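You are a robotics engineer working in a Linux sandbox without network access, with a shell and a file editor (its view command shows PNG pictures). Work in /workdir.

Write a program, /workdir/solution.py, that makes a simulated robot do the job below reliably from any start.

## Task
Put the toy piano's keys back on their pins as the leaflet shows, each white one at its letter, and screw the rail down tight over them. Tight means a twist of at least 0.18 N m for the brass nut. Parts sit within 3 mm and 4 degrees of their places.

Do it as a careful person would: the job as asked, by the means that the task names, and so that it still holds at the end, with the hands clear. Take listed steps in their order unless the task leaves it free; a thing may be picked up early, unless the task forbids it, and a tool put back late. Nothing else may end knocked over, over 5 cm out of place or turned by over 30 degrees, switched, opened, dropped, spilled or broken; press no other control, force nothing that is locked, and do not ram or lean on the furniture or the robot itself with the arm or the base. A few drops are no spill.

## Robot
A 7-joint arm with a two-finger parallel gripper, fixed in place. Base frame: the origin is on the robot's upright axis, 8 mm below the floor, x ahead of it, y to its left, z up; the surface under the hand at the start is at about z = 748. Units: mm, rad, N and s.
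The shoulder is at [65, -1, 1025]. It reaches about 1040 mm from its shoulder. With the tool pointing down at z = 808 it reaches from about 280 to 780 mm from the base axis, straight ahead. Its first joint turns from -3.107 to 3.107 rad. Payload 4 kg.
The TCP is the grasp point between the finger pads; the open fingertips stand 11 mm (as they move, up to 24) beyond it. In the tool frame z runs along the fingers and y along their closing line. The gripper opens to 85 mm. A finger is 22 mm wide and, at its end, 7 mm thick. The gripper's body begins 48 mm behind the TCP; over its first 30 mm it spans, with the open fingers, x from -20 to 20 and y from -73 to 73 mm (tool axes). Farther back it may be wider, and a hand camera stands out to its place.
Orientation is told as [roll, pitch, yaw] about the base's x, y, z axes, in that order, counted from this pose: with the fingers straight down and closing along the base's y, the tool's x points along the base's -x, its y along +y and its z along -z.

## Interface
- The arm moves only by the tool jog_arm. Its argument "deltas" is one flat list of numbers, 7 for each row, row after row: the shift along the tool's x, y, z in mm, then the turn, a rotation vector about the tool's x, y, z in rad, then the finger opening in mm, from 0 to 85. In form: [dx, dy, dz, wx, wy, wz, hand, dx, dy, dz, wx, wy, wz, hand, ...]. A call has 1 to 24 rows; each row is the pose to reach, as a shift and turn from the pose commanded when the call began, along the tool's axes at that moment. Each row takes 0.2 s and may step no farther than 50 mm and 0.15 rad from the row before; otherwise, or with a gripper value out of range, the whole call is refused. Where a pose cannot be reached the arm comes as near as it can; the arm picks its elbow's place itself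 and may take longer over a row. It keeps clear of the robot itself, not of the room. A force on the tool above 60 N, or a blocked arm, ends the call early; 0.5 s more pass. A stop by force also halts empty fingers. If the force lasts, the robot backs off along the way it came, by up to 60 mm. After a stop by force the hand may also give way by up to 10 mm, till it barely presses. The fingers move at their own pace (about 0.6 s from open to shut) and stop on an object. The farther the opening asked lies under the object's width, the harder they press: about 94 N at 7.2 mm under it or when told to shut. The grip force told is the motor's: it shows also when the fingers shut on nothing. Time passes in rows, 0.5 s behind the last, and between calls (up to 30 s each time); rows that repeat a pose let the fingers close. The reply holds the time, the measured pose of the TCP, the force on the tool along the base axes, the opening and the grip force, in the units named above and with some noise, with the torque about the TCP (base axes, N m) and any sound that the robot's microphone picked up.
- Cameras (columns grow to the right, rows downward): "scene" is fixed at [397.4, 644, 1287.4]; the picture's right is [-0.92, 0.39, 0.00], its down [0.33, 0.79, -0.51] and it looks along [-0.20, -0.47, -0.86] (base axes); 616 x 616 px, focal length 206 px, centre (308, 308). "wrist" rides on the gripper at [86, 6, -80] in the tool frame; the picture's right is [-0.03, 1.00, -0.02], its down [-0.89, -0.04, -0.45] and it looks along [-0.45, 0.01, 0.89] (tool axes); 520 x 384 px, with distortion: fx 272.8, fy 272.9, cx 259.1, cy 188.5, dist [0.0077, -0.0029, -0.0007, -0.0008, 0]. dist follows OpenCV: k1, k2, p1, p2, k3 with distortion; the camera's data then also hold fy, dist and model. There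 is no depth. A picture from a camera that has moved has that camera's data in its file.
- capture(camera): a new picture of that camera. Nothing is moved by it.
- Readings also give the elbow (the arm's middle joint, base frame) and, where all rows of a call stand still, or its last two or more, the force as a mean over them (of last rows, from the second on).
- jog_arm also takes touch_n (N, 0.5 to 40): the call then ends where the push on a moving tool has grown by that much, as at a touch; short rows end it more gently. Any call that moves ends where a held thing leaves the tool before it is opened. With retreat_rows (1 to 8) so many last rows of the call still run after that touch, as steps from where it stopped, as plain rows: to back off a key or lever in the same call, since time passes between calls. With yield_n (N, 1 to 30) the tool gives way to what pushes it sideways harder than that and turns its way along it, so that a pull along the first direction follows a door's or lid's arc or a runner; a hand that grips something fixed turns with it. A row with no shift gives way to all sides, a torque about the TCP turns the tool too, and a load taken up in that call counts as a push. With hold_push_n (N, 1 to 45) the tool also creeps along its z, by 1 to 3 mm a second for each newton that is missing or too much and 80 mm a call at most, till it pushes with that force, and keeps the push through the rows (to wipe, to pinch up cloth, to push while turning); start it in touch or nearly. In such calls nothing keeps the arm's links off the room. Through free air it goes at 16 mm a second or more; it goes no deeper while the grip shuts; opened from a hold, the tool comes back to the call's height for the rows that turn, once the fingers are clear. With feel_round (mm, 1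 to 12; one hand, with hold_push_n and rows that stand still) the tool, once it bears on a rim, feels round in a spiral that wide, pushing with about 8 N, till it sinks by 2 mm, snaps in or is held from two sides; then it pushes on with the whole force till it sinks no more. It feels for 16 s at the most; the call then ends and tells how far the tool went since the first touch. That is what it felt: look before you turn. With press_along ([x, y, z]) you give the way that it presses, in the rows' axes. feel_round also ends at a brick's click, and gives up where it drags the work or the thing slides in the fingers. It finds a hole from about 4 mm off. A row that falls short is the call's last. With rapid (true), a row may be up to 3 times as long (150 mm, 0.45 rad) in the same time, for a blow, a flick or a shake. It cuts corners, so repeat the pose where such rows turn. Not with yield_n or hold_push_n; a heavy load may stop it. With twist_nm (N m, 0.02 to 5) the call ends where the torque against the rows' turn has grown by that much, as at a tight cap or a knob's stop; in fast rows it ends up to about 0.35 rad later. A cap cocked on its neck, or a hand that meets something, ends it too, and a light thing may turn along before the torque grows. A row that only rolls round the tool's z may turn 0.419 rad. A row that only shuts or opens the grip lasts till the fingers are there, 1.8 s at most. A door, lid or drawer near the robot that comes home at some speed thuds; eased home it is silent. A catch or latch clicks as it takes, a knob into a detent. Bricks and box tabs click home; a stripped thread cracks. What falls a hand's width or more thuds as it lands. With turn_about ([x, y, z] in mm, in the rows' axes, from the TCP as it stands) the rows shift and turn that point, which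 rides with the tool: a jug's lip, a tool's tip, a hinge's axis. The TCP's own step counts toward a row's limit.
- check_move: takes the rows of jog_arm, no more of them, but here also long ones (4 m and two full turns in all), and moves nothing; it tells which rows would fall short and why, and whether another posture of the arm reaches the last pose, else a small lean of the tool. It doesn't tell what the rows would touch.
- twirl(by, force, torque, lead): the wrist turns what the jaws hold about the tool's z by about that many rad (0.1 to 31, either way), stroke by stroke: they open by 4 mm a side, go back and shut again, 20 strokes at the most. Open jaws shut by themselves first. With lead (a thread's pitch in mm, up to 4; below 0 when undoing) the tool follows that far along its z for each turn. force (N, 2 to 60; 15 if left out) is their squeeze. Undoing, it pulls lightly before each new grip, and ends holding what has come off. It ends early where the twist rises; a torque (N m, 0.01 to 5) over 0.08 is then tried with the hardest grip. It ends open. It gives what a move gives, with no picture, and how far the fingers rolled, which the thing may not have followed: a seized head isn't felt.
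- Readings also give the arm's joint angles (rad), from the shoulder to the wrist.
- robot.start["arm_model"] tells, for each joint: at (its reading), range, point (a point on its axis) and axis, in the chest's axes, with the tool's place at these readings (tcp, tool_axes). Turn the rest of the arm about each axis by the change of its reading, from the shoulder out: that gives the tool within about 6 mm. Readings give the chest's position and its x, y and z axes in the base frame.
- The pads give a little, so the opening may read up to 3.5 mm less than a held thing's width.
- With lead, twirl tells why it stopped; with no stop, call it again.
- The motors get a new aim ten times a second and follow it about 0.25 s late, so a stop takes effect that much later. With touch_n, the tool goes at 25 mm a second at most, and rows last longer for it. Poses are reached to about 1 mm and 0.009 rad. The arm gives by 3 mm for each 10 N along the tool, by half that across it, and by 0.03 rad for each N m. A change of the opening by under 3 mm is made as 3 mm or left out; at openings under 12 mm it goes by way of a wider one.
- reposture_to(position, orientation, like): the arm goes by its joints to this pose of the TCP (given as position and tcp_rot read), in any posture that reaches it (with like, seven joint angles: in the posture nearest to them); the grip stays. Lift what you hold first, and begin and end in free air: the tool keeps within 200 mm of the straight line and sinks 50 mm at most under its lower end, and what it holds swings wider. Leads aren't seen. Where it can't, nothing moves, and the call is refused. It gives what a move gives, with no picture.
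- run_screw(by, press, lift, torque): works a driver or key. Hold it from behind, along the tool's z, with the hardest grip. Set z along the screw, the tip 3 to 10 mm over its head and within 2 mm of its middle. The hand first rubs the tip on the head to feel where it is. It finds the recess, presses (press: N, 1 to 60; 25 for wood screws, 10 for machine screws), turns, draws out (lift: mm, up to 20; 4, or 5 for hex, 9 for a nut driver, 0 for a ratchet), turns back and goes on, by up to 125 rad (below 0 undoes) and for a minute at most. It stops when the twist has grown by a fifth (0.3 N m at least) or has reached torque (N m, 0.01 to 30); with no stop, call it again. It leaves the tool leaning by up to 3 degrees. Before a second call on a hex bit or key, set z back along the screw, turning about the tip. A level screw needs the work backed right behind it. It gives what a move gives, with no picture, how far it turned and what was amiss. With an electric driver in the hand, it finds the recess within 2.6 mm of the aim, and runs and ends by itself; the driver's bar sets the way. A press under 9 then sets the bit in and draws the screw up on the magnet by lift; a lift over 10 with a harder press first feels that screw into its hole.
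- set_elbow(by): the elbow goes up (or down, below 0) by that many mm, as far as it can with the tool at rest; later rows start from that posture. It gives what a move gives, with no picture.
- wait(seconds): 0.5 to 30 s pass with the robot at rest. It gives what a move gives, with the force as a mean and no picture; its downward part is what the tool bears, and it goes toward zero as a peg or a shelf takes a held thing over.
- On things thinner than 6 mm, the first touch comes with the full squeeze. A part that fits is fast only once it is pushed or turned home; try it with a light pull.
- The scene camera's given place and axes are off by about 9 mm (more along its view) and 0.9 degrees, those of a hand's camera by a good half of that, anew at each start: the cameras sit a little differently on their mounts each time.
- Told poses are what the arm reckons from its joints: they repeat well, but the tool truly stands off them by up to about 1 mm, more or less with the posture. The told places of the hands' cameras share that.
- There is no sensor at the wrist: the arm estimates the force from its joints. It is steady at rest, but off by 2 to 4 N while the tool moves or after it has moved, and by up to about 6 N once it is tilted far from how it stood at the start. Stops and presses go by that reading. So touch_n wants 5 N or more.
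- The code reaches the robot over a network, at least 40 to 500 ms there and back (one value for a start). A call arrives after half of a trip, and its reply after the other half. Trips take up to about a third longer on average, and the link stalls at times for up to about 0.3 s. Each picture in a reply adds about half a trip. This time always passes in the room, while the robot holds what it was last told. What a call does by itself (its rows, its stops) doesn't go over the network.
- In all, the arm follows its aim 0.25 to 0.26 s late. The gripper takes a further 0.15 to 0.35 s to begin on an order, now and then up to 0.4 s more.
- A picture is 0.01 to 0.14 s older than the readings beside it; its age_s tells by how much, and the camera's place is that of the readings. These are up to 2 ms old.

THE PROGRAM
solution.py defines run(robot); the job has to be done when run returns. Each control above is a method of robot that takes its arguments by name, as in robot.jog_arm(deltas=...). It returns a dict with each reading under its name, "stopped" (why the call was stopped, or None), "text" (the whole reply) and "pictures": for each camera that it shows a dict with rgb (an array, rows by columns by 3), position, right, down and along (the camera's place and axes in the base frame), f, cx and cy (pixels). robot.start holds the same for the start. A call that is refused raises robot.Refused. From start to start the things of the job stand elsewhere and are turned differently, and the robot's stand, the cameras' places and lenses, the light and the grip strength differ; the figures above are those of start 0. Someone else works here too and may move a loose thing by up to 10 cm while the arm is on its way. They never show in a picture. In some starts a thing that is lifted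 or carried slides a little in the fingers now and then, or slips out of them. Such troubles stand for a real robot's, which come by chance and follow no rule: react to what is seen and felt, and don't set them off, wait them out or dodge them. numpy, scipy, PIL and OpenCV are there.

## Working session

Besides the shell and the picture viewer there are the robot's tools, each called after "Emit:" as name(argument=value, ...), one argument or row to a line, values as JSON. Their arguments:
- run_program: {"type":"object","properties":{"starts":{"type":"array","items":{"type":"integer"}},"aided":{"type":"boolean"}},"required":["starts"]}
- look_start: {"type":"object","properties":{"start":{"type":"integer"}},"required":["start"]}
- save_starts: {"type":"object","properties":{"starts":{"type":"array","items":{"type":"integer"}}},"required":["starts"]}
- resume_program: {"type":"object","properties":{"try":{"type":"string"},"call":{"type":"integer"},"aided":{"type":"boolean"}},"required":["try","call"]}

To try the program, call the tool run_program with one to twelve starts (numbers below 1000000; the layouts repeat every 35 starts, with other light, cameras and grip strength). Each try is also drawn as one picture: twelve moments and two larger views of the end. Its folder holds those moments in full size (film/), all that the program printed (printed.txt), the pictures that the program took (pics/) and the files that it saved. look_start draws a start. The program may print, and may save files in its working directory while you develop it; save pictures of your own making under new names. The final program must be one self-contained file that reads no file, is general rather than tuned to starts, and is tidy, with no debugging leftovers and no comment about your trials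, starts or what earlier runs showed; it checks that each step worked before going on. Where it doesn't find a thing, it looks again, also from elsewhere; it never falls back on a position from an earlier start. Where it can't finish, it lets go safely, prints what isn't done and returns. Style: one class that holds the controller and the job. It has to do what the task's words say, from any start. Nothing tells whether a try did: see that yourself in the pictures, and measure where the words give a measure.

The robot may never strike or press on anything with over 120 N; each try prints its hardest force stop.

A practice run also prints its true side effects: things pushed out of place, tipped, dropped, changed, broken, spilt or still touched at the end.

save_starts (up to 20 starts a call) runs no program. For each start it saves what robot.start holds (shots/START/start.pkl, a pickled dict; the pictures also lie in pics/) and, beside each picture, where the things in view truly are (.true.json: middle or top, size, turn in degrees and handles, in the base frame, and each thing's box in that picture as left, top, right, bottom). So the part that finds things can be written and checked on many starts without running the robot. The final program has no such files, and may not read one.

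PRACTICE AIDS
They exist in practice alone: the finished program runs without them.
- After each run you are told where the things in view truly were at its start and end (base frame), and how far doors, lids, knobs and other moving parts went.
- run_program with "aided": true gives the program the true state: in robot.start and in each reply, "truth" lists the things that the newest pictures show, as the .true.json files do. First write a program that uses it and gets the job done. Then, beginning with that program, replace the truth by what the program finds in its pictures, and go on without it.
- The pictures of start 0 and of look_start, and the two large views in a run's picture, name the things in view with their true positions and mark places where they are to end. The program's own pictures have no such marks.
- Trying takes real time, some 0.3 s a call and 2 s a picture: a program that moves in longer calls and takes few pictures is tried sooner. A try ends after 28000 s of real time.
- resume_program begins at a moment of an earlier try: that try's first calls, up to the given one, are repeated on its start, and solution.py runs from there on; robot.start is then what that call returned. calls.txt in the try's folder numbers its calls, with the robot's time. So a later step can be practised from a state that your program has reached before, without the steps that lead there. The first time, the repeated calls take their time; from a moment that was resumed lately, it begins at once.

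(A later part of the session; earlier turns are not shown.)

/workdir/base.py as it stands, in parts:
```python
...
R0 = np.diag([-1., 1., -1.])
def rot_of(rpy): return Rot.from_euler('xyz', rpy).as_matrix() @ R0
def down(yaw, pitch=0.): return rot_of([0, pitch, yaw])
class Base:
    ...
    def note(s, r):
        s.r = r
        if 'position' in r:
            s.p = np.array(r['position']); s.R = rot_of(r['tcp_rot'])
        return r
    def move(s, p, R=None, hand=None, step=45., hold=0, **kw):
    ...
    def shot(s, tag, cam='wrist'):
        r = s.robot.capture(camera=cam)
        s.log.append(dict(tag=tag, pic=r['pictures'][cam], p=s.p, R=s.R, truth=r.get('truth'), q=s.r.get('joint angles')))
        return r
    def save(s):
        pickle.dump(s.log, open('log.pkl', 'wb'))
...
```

Emit:
run_program(
  starts=[0],
  aided=true,
)

```text
start 0: the program ran to its end; ended at 49 s after 46 calls; force stops 0; side effects: none; picture: runs/003_start0/film.png
truly, at the start (base frame, mm): white piano key middle [254.0, 579.0, 766.0], turned 133.0 degrees; black piano key middle [139.0, 487.0, 771.0], turned 156.0 degrees; white piano key middle [508.0, 252.0, 766.0], turned -31.0 degrees; black piano key middle [57.0, 508.0, 771.0], turned -32.0 degrees; white piano key middle [450.0, 320.0, 766.0], turned -52.0 degrees; white piano key middle [120.0, 709.0, 766.0], turned -60.0 degrees; black piano key middle [48.0, 580.0, 771.0], turned -84.0 degrees; white piano key middle [193.0, 616.0, 766.0], turned -35.0 degrees; black piano key middle [339.0, 229.0, 771.0], turned -16.0 degrees; white piano key middle [619.0, 206.0, 757.0], turned -48.0 degrees; black piano key middle [390.0, 164.0, 771.0], turned -5.0 degrees; white piano key middle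 [489.0, 305.0, 766.0], turned -46.0 degrees; white piano key middle [151.0, 672.0, 766.0], turned 117.0 degrees; stop rail middle [169.0, 321.0, 766.0], turned -45.0 degrees; brass nut middle [595.0, 268.0, 765.0], turned -36.0 degrees; brass nut middle [546.0, 112.0, 756.0], turned -154.0 degrees
truly, at the end (base frame, mm): white piano key middle [254.0, 579.0, 766.0], turned 133.0 degrees; black piano key middle [139.0, 487.0, 771.0], turned 156.0 degrees; white piano key middle [508.0, 252.0, 766.0], turned -31.0 degrees; black piano key middle [57.0, 508.0, 771.0], turned -32.0 degrees; white piano key middle [450.0, 320.0, 766.0], turned -52.0 degrees; white piano key middle [120.0, 709.0, 766.0], turned -60.0 degrees; black piano key middle [48.0, 580.0, 771.0], turned -84.0 degrees; white piano key middle [193.0, 616.0, 766.0], turned -35.0 degrees; black piano key middle [339.0, 229.0, 771.0], turned -16.0 degrees; white piano key middle [619.0, 206.0, 757.0], turned -48.0 degrees; black piano key middle [390.0, 164.0, 771.0], turned -5.0 degrees; white piano key middle [489.0, 305.0, 766.0], turned -46.0 degrees; white piano key middle [151.0, 672.0, 766.0], turned 117.0 degrees; stop rail middle [169.0, 321.0, 766.0], turned -45.0 degrees; brass nut middle [595.0, 268.0, 765.0], turned -36.0 degrees; brass nut middle [546.0, 112.0, 756.0], turned -154.0 degrees
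, 28.0], 'yaw': 156.0, 'tilt': 0, 'foot_top_z': [757.0, 786.0]}, {'name': 'white piano key', 'centre': [508.0, 252.0, 766.0], 'size': [22.0, 138.0, 17.0], 'yaw': -31.0, 'tilt': 0, 'foot_top_z': [757.0, 775.0]}, {'name': 'black piano key', 'centre': [57.0, 508.0, 771.0], 'size': [12.0, 94.0, 28.0], 'yaw': -32.0, 'tilt': 0, 'foot_top_z': [757.0, 786.0]}, {'name': 'white piano key', 'centre': [450.0, 320.0, 766.0], 'size': [22.0, 138.0, 17.0], 'yaw': -52.0, 'tilt': 0, 'foot_top_z': [757.0, 775.0]}, {'name': 'white piano key', 'centre': [120.0, 709.0, 766.0], 'size': [22.0, 138.0, 17.0], 'yaw': -60.0, 'tilt': 0, 'foot_top_z': [757.0, 775.0]}, {'name': 'black piano key', 'centre': [48.0, 580.0, 771.0], 'size': [12.0, 94.0, 28.0], 'yaw': -84.0, 'tilt': 0, 'foot_top_z': [757.0, 786.0]}, {'name': 'white piano key', 'centre': [193.0, 616.0, 766.0], 'size': [22.0, 138.0, 17.0], 'yaw': -35.0, 'tilt': 0, 'foot_top_z': [757.0, 775.0]}, {'name': 'black piano key', 'centre': [339.0, 229.0, 771.0], 'size': [12.0, 94.0, 28.0], 'yaw': -16.0, 'tilt': 0, 'foot_top_z': [757.0, 786.0]}, {'name': 'white piano key', 'centre': [619.0, 206.0, 757.0], 'size': [22.0, 138.0, 17.0], 'yaw': -48.0, 'tilt': 0, 'foot_top_z': [748.0, 766.0]}, {'name': 'black piano key', 'centre': [390.0, 164.0, 771.0], 'size': [12.0, 94.0, 28.0], 'yaw': -5.0, 'tilt': 0, 'foot_top_z': [757.0, 786.0]}, {'name': 'white piano key', 'centre': [489.0, 305.0, 766.0], 'size': [22.0, 138.0, 17.0], 'yaw': -46.0, 'tilt': 0, 'foot_top_z': [757.0, 775.0]}, {'name': 'white piano key', 'centre': [151.0, 672.0, 766.0], 'size': [22.0, 138.0, 17.0], 'yaw': 117.0, 'tilt': 0, 'foot_top_z': [757.0, 775.0]}, {'name': 'stop rail', 'centre': [169.0, 321.0, 766.0], 'size': [231.0, 16.0, 17.0], 'yaw': -45.0, 'tilt': 0, 'foot_top_z': [757.0, 775.0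]}, {'name': 'brass nut', 'centre': [595.0, 268.0, 765.0], 'size': [25.0, 24.0, 15.0], 'yaw': -36.0, 'tilt': 0, 'foot_top_z': [757.0, 772.0]}, {'name': 'brass nut', 'centre': [546.0, 112.0, 756.0], 'size': [25.0, 24.0, 15.0], 'yaw': -154.0, 'tilt': 0, 'foot_top_z': [748.0, 763.0]}]
clock: 48.4
position: [172.7, 312.7, 869.7]
tcp_rot: [0.001, 0.0, 0.787]
force: [1.9, 0.1, -0.8]
wrist_torque: [-0.01, 0.14, -0.18]
opening: 85.3
grasp_force: 0.1
joint angles: [0.332, 0.944, -1.532, 2.108, 1.028, 1.236, 1.595]
elbow: [382.0, 99.0, 1277.0]
joints allow a turn about the tool's z of: [6.109, -1.745]
chest position: [-0.0, -0.0, 1024.9]
chest axes: [[1.0, 0.0, 0.0], [0.0, 1.0, 0.0], [0.0, 0.0, 1.0]]
```

```bash
cd /workdir; ls runs/003_start0 runs/003_start0/pics | head -80; cut -c1-400 runs/003_start0/printed.txt; head -20 runs/003_start0/calls.txt | cut -c1-200
cat > tmp/mont.py <<'E'
import pickle, sys, numpy as np, cv2
def mont(ims, cols, scale=1, out='tmp/a.png', interp=cv2.INTER_CUBIC):
    ims=[cv2.resize(np.ascontiguousarray(m),None,fx=scale,fy=scale,interpolation=interp if scale>=1 else cv2.INTER_AREA) for m in ims]
    h=max(m.shape[0] for m in ims); w=max(m.shape[1] for m in ims)
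    rows=-(-len(ims)//cols)
    W=np.zeros((rows*h,cols*w,3),np.uint8)
    for i,m in enumerate(ims):
        if m.ndim==2: m=np.dstack([m]*3)
        W[h*(i//cols):h*(i//cols)+m.shape[0],w*(i%cols):w*(i%cols)+m.shape[1]]=m
    cv2.imwrite(out,W[...,::-1])
if __name__=='__main__':
    L=pickle.load(open(sys.argv[1]+'/log.pkl','rb'))
    idx=[int(x) for x in sys.argv[2].split(',')]
    mont([L[i]['pic']['rgb'] for i in idx],int(sys.argv[3]),float(sys.argv[4]),sys.argv[5] if len(sys.argv)>5 else 'tmp/a.png')
E
python3 tmp/mont.py runs/003_start0 1,2,3,4,5,6 2 1.6;python3 tmp/mont.py runs/003_start0 8,9,10,11 2 1.9 tmp/b.png
```

```text
runs/003_start0:
calls.txt
film
film.png
log.pkl
pics
printed.txt
solution.py

runs/003_start0/pics:
000_scene.json
000_scene.png
000_wrist.json
000_wrist.png
002_wrist.json
002_wrist.png
004_wrist.json
004_wrist.png
007_wrist.json
007_wrist.png
009_wrist.json
009_wrist.png
011_wrist.json
011_wrist.png
014_wrist.json
014_wrist.png
016_wrist.json
016_wrist.png
018_wrist.json
018_wrist.png
021_wrist.json
021_wrist.png
023_wrist.json
023_wrist.png
025_wrist.json
025_wrist.png
027_wrist.json
027_wrist.png
030_wrist.json
030_wrist.png
032_wrist.json
032_wrist.png
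034_wrist.json
034_wrist.png
037_wrist.json
037_wrist.png
039_wrist.json
039_wrist.png
041_wrist.json
041_wrist.png
044_wrist.json
044_wrist.png
047_wrist.json
047_wrist.png
050_wrist.json
050_wrist.png
054_wrist.json
054_wrist.png
clock: 1.8
position: [277.6, 387.4, 1074.8]
tcp_rot: [0.007, -0.002, 0.789]
force: [-0.4, 1.7, -1.6]
wrist_torque: [-0.24, -0.11, -0.16]
opening: 85.3
grasp_force: 0.2
joint angles: [0.981, 0.321, -0.101, 1.379, 0.026, 1.44, 2.848]
elbow: [138.1, 107.0, 1424.2]
joints allow a turn about the tool's z of: [5.934, -0.175]
chest position: [-0.0, -0.0, 1024.9]
chest axes: [[1.0, 0.0, 0.0], [0.0, 1.0, 0.0], [0.0, 0.0, 1.0]]
dict_keys(['stopped', 'text', 'clock', 'position', 'tcp_rot', 'force', 'wrist_torque', 'opening', 'grasp_force', 'joint angles', 'elbow', "joints allow a turn about the tool's z of", 'chest position', 'chest axes', 'truth', 'pictures']) dict_keys([])
taken
dict_keys(['stopped', 'text', 'taken', 'truth', 'pictures'])
[{'name': 'white piano key', 'centre': [254.0, 579.0, 766.0], 'size': [22.0, 138.0, 17.0], 'yaw': 133.0, 'tilt': 0, 'foot_top_z': [757.0, 775.0]}, {'name': 'black piano key', 'centre': [139.0, 487.0, 771.0], 'size': [12.0, 94.0, 28.0], 'yaw': 156.0, 'tilt': 0, 'foot_top_z': [757.0, 786.0]}, {'name': 'white piano key', 'centre': [508.0, 252.0, 766.0], 'size': [22.0, 138.0, 17.0], 'yaw': -31.0, 'til
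clock: 48.4
position: [172.7, 312.7, 869.7]
tcp_rot: [0.001, 0.0, 0.787]
force: [1.9, 0.1, -0.8]
wrist_torque: [-0.01, 0.14, -0.18]
opening: 85.3
grasp_force: 0.1
joint angles: [0.332, 0.944, -1.532, 2.108, 1.028, 1.236, 1.595]
elbow: [382.0, 99.0, 1277.0]
joints allow a turn about the tool's z of: [6.109, -1.745]
chest position: [-0.0, -0.0, 1024.9]
chest axes: [[1.0, 0.0, 0.0], [0.0, 1.0, 0.0], [0.0, 0.0, 1.0]]
1 1.8 s jog_arm
2 1.9 s capture
3 3.5 s jog_arm
4 3.6 s capture
5 5.1 s jog_arm
6 5.1 s capture
7 6.6 s jog_arm
8 6.7 s capture
9 8.1 s jog_arm
10 8.2 s capture
11 10.2 s jog_arm
12 10.2 s capture
13 11.6 s jog_arm
14 11.7 s capture
15 15.0 s jog_arm
16 15.1 s capture
17 16.3 s jog_arm
18 16.4 s capture
19 18.0 s jog_arm
20 18.1 s capture
```

View /workdir/tmp/a.png

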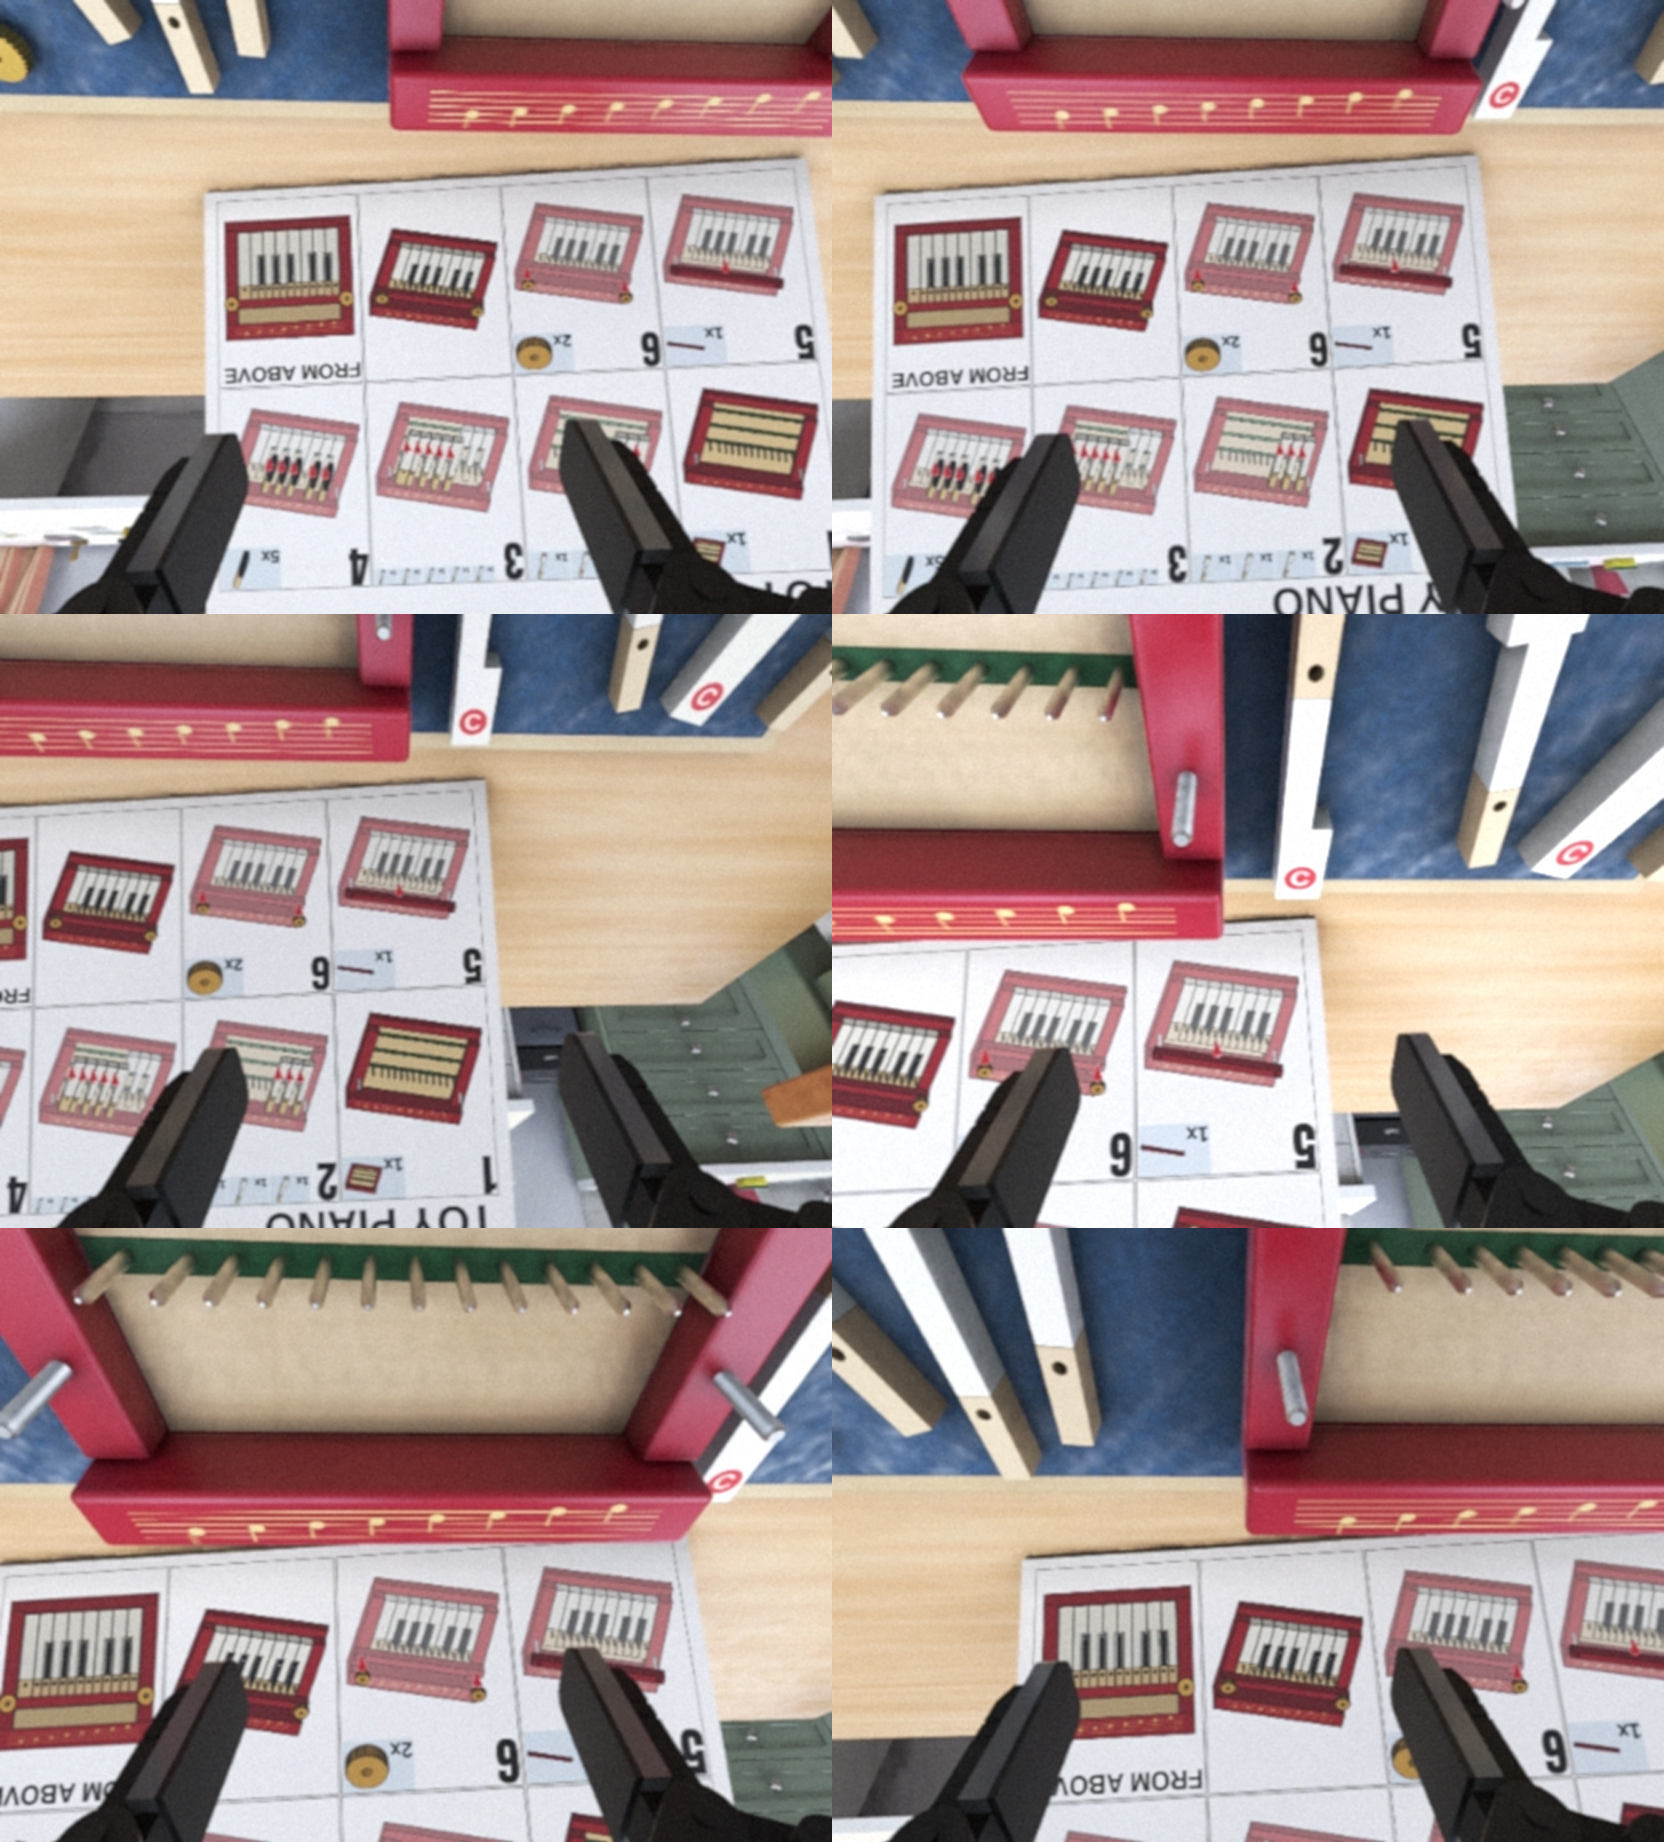

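View /workdir/tmp/b.png

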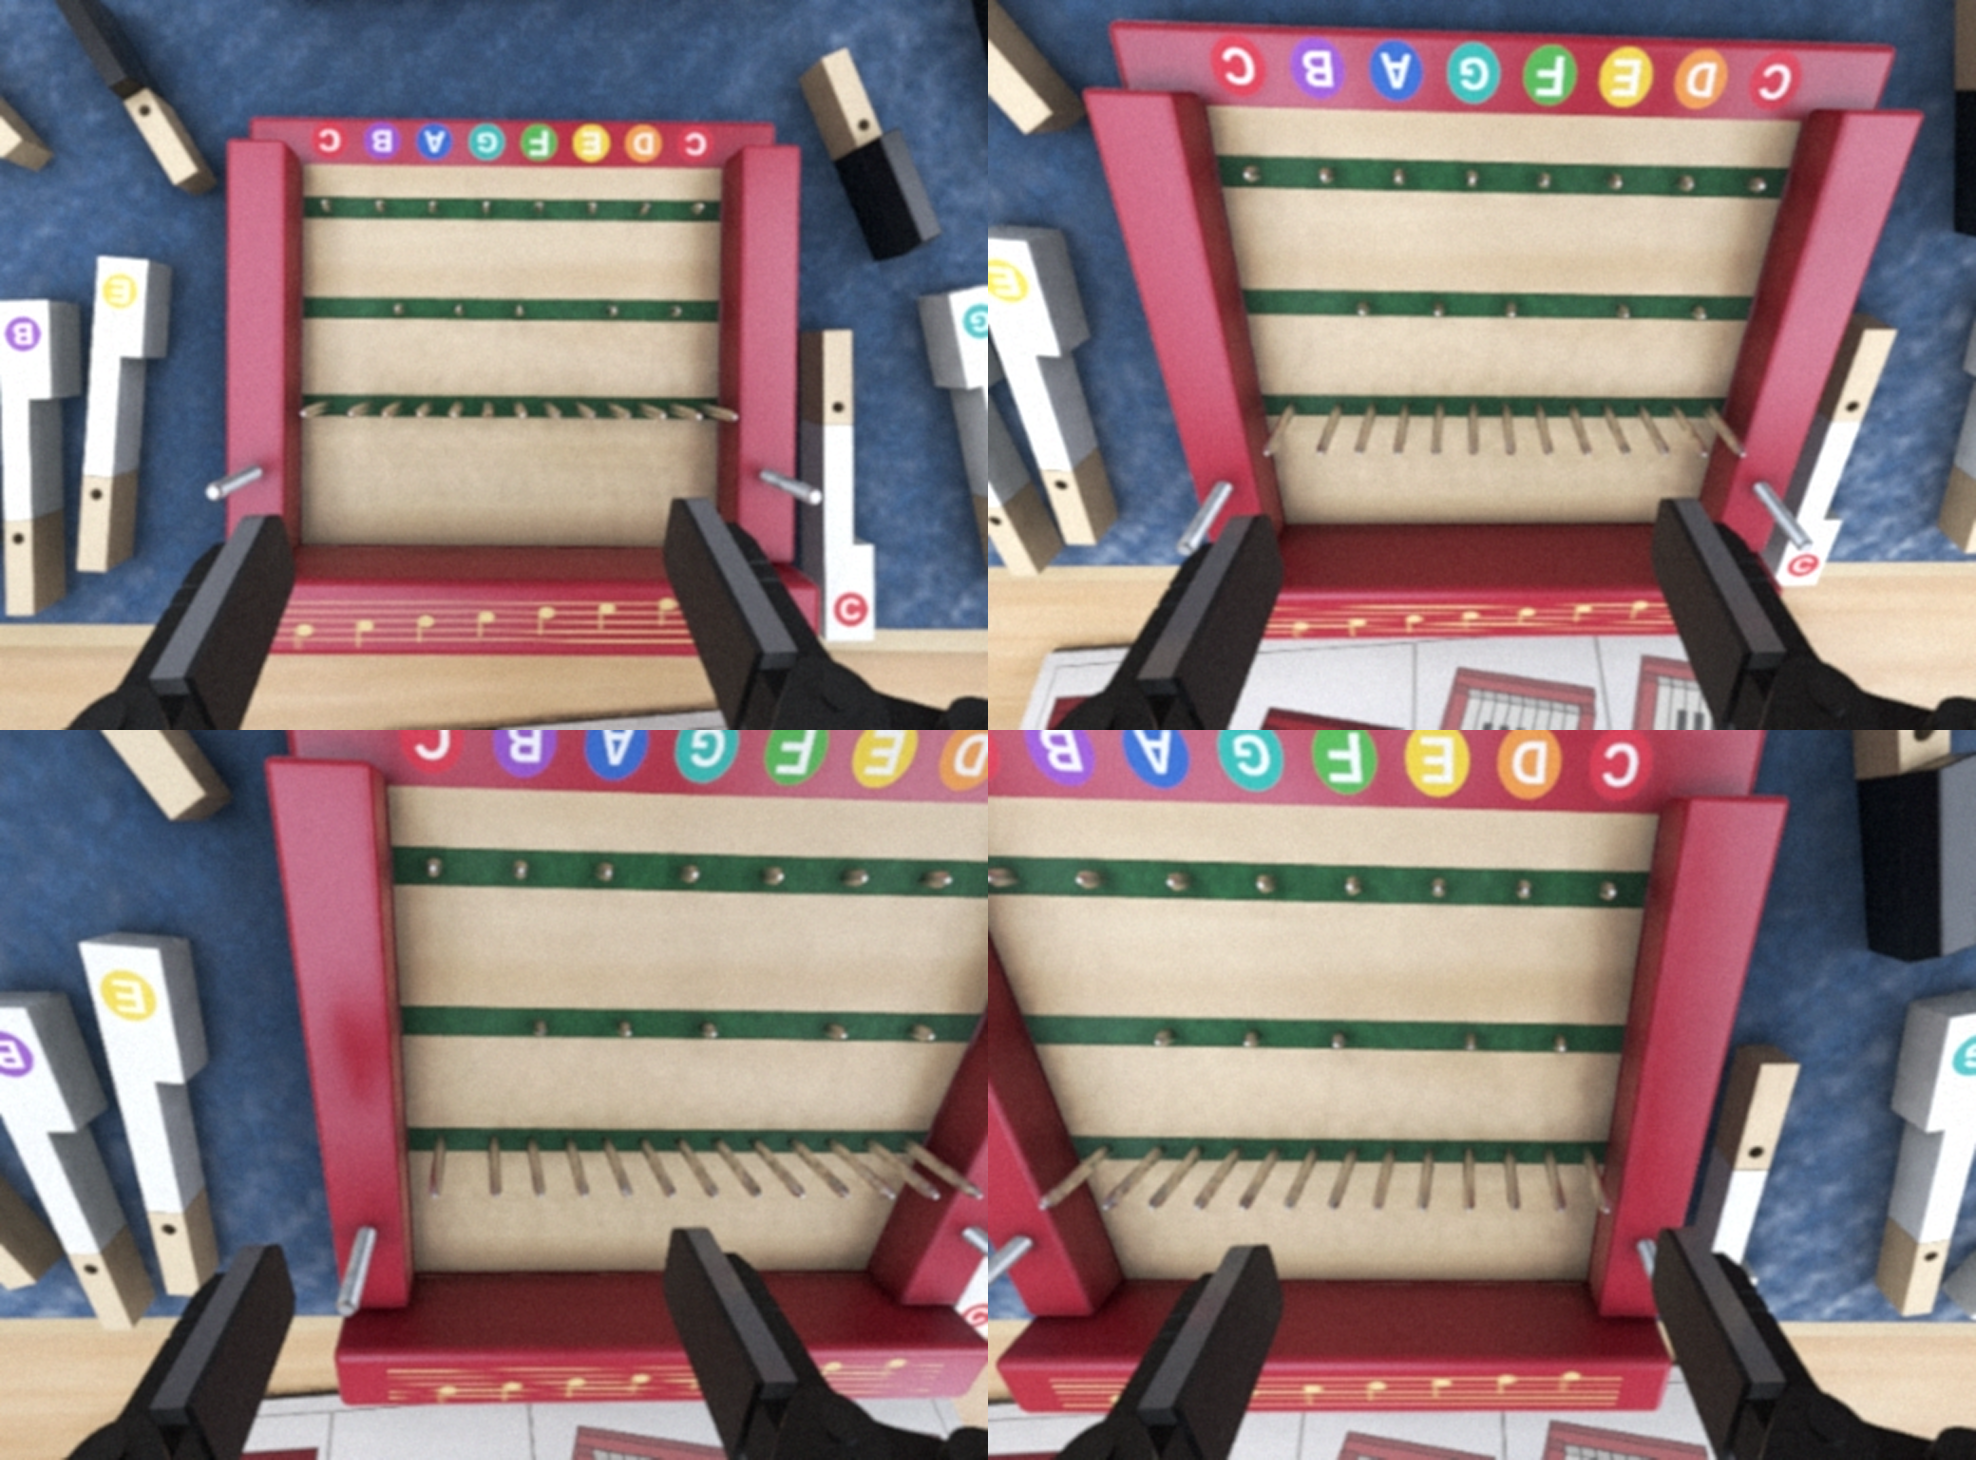

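```bash
cd /workdir; python3 tmp/mont.py runs/003_start0 12,13,14,15,16,17,18,19,20,21 3 1.25
```

```text
(no output)
```

View /workdir/tmp/a.png

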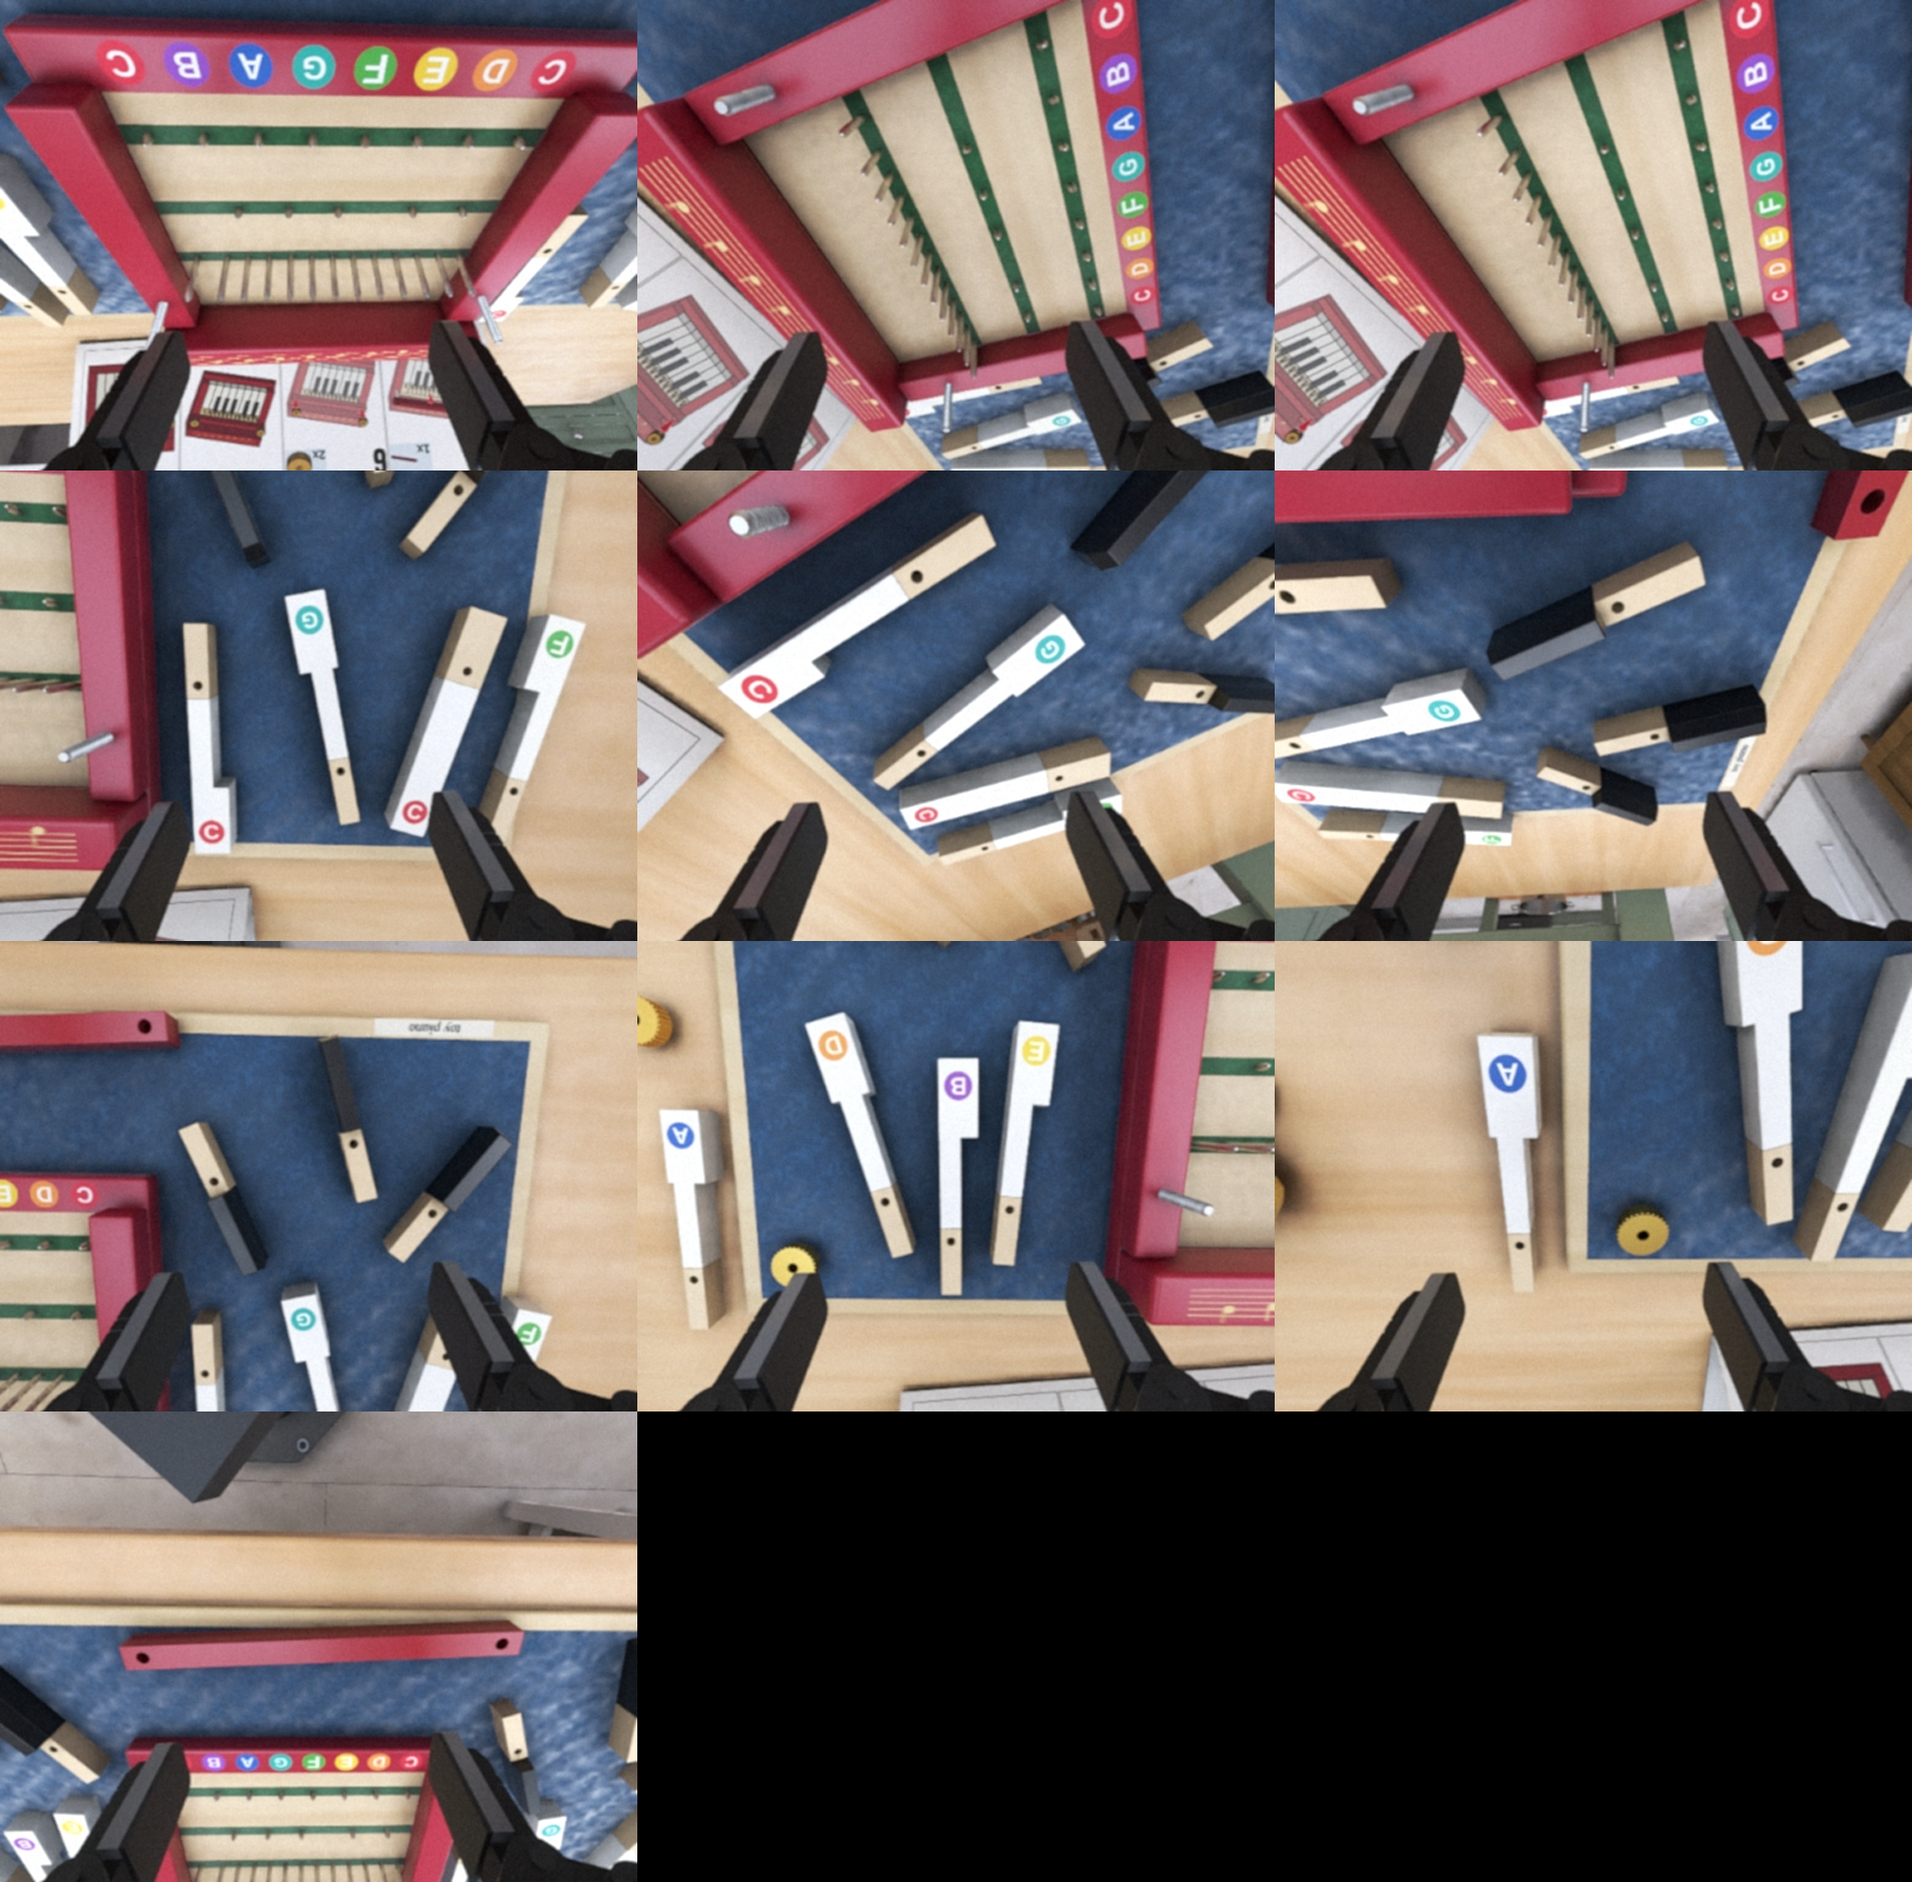

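```bash
cd /workdir; cat >> base.py <<'E'
from scipy.optimize import least_squares
def rpy_of(R): return Rot.from_matrix(R @ R0.T).as_euler('xyz')
def fk(m, q):
    R = np.eye(3); t = np.zeros(3)
    Rs = Rot.from_rotvec(np.array(m['axis']) * (np.array(q) - m['at'])[:, None]).as_matrix()
    for Rj, pj in zip(Rs, np.array(m['point'])):
        t = t + R @ (pj - Rj @ pj); R = R @ Rj
    return R @ m['tcp'] + t, R @ np.array(m['tool_axes']).T
def ik(m, chest, p, R):
    lo, hi = np.array(m['range']).T
    az = np.arctan2(p[1], p[0] - 60); yaw = np.arctan2(R[1, 0], R[0, 0])
    q7 = (yaw - az + np.pi) % (2*np.pi) - np.pi
    best = None
    for sw in (0, .5, -.5):
        q0 = np.clip([az + sw, .5, sw, 1.5, 0, 1.1, q7], lo + .07, hi - .07)
        def res(q):
            pp, RR = fk(m, q)
            return np.r_[pp + chest - p, 300 * Rot.from_matrix(RR @ R.T).as_rotvec(), 1.0 * q[2], 1.0 * q[4]]
        r = least_squares(res, q0, bounds=(lo + .06, hi - .06))
        if best is None or r.cost < best.cost: best = r
        if best.cost < .1: break
    return best.x, np.linalg.norm(best.fun[:6])
def posture(b, p, R):
    st = b.robot.start
    q, e = ik(st['arm_model'], np.array(st['chest position']), np.array(p), R)
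    r = b.note(b.robot.reposture_to(position=[float(x) for x in p], orientation=[float(x) for x in rpy_of(R)], like=[float(x) for x in q]))
    print('posture', np.round(q, 2), round(e, 1), r['joint angles'], np.round(b.p - p, 1), r['clock'])
    return r
E
python3 - <<'E'
import json
t=json.load(open('/workdir/shots/32/pics/000_scene.true.json'))
for x in t['things']: print(x)
for s in (9,16,11):
  t=json.load(open(f'/workdir/shots/{s}/pics/000_scene.true.json'))
  for x in t['things']:
    if x['tilt']: print(s,x)
E
cat base.py > solution.py; cat >> solution.py <<'E'
def run(robot):
    b = Base(robot)
    def aim(t, d, yaw, pitch, tag, roll=0):
        R = rot_of([roll, pitch, yaw])
        p = np.array(t) - R @ b.cam_R[:, 2] * d - R @ b.cam_p
        p[2] = max(p[2], 880)
        r = b.move(p, R, hold=1)
        print(tag, np.round(b.p - p, 1), np.round(Rot.from_matrix(b.R @ R.T).as_rotvec(), 3), r['joint angles'], r['force'], r['clock'])
        pic = b.shot(tag)['pictures']['wrist']
        print('   cam', np.round(b.R.T @ (pic['position'] - b.p), 1))
    a = np.radians(45)
    if robot.start['position'][0] < 200:
        u = np.array([np.cos(a), np.sin(a), 0]); v = np.array([-u[1], u[0], 0])
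        c = np.array([320, 430, 775.])
        y = a + np.pi
        r = posture(b, c - 60*u + [0, 0, 300], down(y)); print(r['text'])
        aim(c, 400, y, 0.3, 'top')
        aim(c, 230, y, 0.3, 'top')
        aim(c, 200, y, 0., 'top')
        aim(c+55*v, 170, y, 0., 'top')
        aim(c-55*v, 170, y, 0., 'top')
        aim(c, 220, y+0.8, 0., 'top')
        aim(c, 220, y+1.57, 0., 'top')
        aim(c, 200, y+1.57, -0.5, 'top')
        aim(c, 220, y+2.4, -0.5, 'top')
        aim(c, 220, y+2.4, 0., 'top')
        aim(c, 220, y+.8, 0.3, 'top')
        aim(c, 220, y-0.8, 0., 'top')
        aim(c, 220, y-1.57, 0., 'top')
        aim(c, 200, y-1.57, -0.5, 'top')
        aim(c, 220, y-2.4, -0.5, 'top')
        aim(c, 220, y-2.4, 0., 'top')
        for h in (40, 22, 12, 0):
            b.move(b.p, hand=h); b.shot('hand%d' % h); print(b.r['opening'], b.r['grasp_force'], b.r['clock'], b.p)
    else:
        k = [x for x in robot.start['truth'] if x['tilt'] > 45][0]
        c = np.array(k['centre']); y = np.radians(k['yaw'])
        az = np.arctan2(c[1], c[0])
        print(k)
        y = az + np.pi
        posture(b, c*[.8,.8,1] + [0, 0, 300], down(y))
        aim(c, 200, y, 0., 'side')
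        aim(c, 170, y+.9, -0.3, 'side')
        aim(c, 170, y+.9, -0.6, 'side')
        aim(c, 200, y, 0., 'side')
        aim(c, 170, y-2.2, -0.3, 'side')
        aim(c, 170, y-2.2, -0.6, 'side')
    b.save()
E
```

```text
{'name': 'white piano key', 'centre': [83.0, 743.0, 766.0], 'size': [21.0, 134.0, 17.0], 'yaw': -4.0, 'tilt': 0, 'foot_top_z': [757.0, 774.0], 'box': [181, 388, 237, 413]}
{'name': 'black piano key', 'centre': [102.0, 531.0, 771.0], 'size': [12.0, 91.0, 27.0], 'yaw': -42.0, 'tilt': 0, 'foot_top_z': [757.0, 785.0], 'box': [285, 398, 309, 436]}
{'name': 'white piano key', 'centre': [138.0, 680.0, 766.0], 'size': [21.0, 134.0, 17.0], 'yaw': -14.0, 'tilt': 0, 'foot_top_z': [757.0, 774.0], 'box': [218, 367, 268, 402]}
{'name': 'black piano key', 'centre': [90.0, 558.0, 771.0], 'size': [12.0, 91.0, 27.0], 'yaw': 137.0, 'tilt': 0, 'foot_top_z': [757.0, 785.0], 'box': [273, 400, 297, 439]}
{'name': 'white piano key', 'centre': [458.0, 444.0, 766.0], 'size': [21.0, 134.0, 17.0], 'yaw': -30.0, 'tilt': 0, 'foot_top_z': [757.0, 774.0], 'box': [344, 279, 383, 316]}
{'name': 'white piano key', 'centre': [191.0, 666.0, 766.0], 'size': [21.0, 134.0, 17.0], 'yaw': -31.0, 'tilt': 0, 'foot_top_z': [757.0, 774.0], 'box': [236, 345, 276, 388]}
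{'name': 'black piano key', 'centre': [50.0, 598.0, 771.0], 'size': [12.0, 91.0, 27.0], 'yaw': 171.0, 'tilt': 0, 'foot_top_z': [757.0, 785.0], 'box': [243, 420, 281, 444]}
{'name': 'white piano key', 'centre': [237.0, 646.0, 766.0], 'size': [21.0, 134.0, 17.0], 'yaw': 136.0, 'tilt': 0, 'foot_top_z': [757.0, 774.0], 'box': [255, 326, 284, 374]}
{'name': 'black piano key', 'centre': [360.0, 295.0, 771.0], 'size': [12.0, 91.0, 27.0], 'yaw': 130.0, 'tilt': 0, 'foot_top_z': [757.0, 785.0], 'box': [399, 325, 423, 359]}
{'name': 'white piano key', 'centre': [688.0, 364.0, 757.0], 'size': [21.0, 134.0, 17.0], 'yaw': -107.0, 'tilt': 90, 'foot_top_z': [742.0, 772.0], 'box': [379, 230, 420, 256]}
{'name': 'black piano key', 'centre': [407.0, 292.0, 771.0], 'size': [12.0, 91.0, 27.0], 'yaw': -59.0, 'tilt': 0, 'foot_top_z': [757.0, 785.0], 'box': [404, 310, 425, 343]}
{'name': 'white piano key', 'centre': [504.0, 389.0, 766.0], 'size': [21.0, 134.0, 17.0], 'yaw': -33.0, 'tilt': 0, 'foot_top_z': [757.0, 774.0], 'box': [366, 270, 405, 307]}
{'name': 'white piano key', 'centre': [542.0, 363.0, 766.0], 'size': [21.0, 134.0, 17.0], 'yaw': 139.0, 'tilt': 0, 'foot_top_z': [757.0, 774.0], 'box': [377, 261, 413, 299]}
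{'name': 'stop rail', 'centre': [216.0, 369.0, 766.0], 'size': [224.0, 15.0, 17.0], 'yaw': 150.0, 'tilt': 0, 'foot_top_z': [757.0, 774.0], 'box': [340, 354, 404, 425]}
{'name': 'brass nut', 'centre': [524.0, 246.0, 764.0], 'size': [25.0, 23.0, 14.0], 'yaw': -30.0, 'tilt': 0, 'foot_top_z': [757.0, 771.0], 'box': [429, 290, 439, 299]}
{'name': 'brass nut', 'centre': [420.0, 169.0, 764.0], 'size': [25.0, 23.0, 14.0], 'yaw': 27.0, 'tilt': 0, 'foot_top_z': [757.0, 771.0], 'box': [455, 329, 466, 339]}
9 {'name': 'white piano key', 'centre': [726.0, 245.0, 757.0], 'size': [22.0, 138.0, 18.0], 'yaw': -35.0, 'tilt': 20, 'foot_top_z': [741.0, 774.0], 'box': [198, 204, 248, 220]}
16 {'name': 'white piano key', 'centre': [772.0, 123.0, 754.0], 'size': [22.0, 140.0, 18.0], 'yaw': -159.0, 'tilt': 6, 'foot_top_z': [737.0, 770.0], 'box': [30, 379, 89, 412]}
16 {'name': 'brass nut', 'centre': [487.0, 7.0, 748.0], 'size': [26.0, 24.0, 15.0], 'yaw': 138.0, 'tilt': 46, 'foot_top_z': [734.0, 762.0], 'box': [122, 261, 137, 270]}
11 {'name': 'white piano key', 'centre': [36.0, 743.0, 760.0], 'size': [21.0, 135.0, 17.0], 'yaw': 2.0, 'tilt': 9, 'foot_top_z': [744.0, 777.0], 'box': [335, 247, 346, 256]}
```

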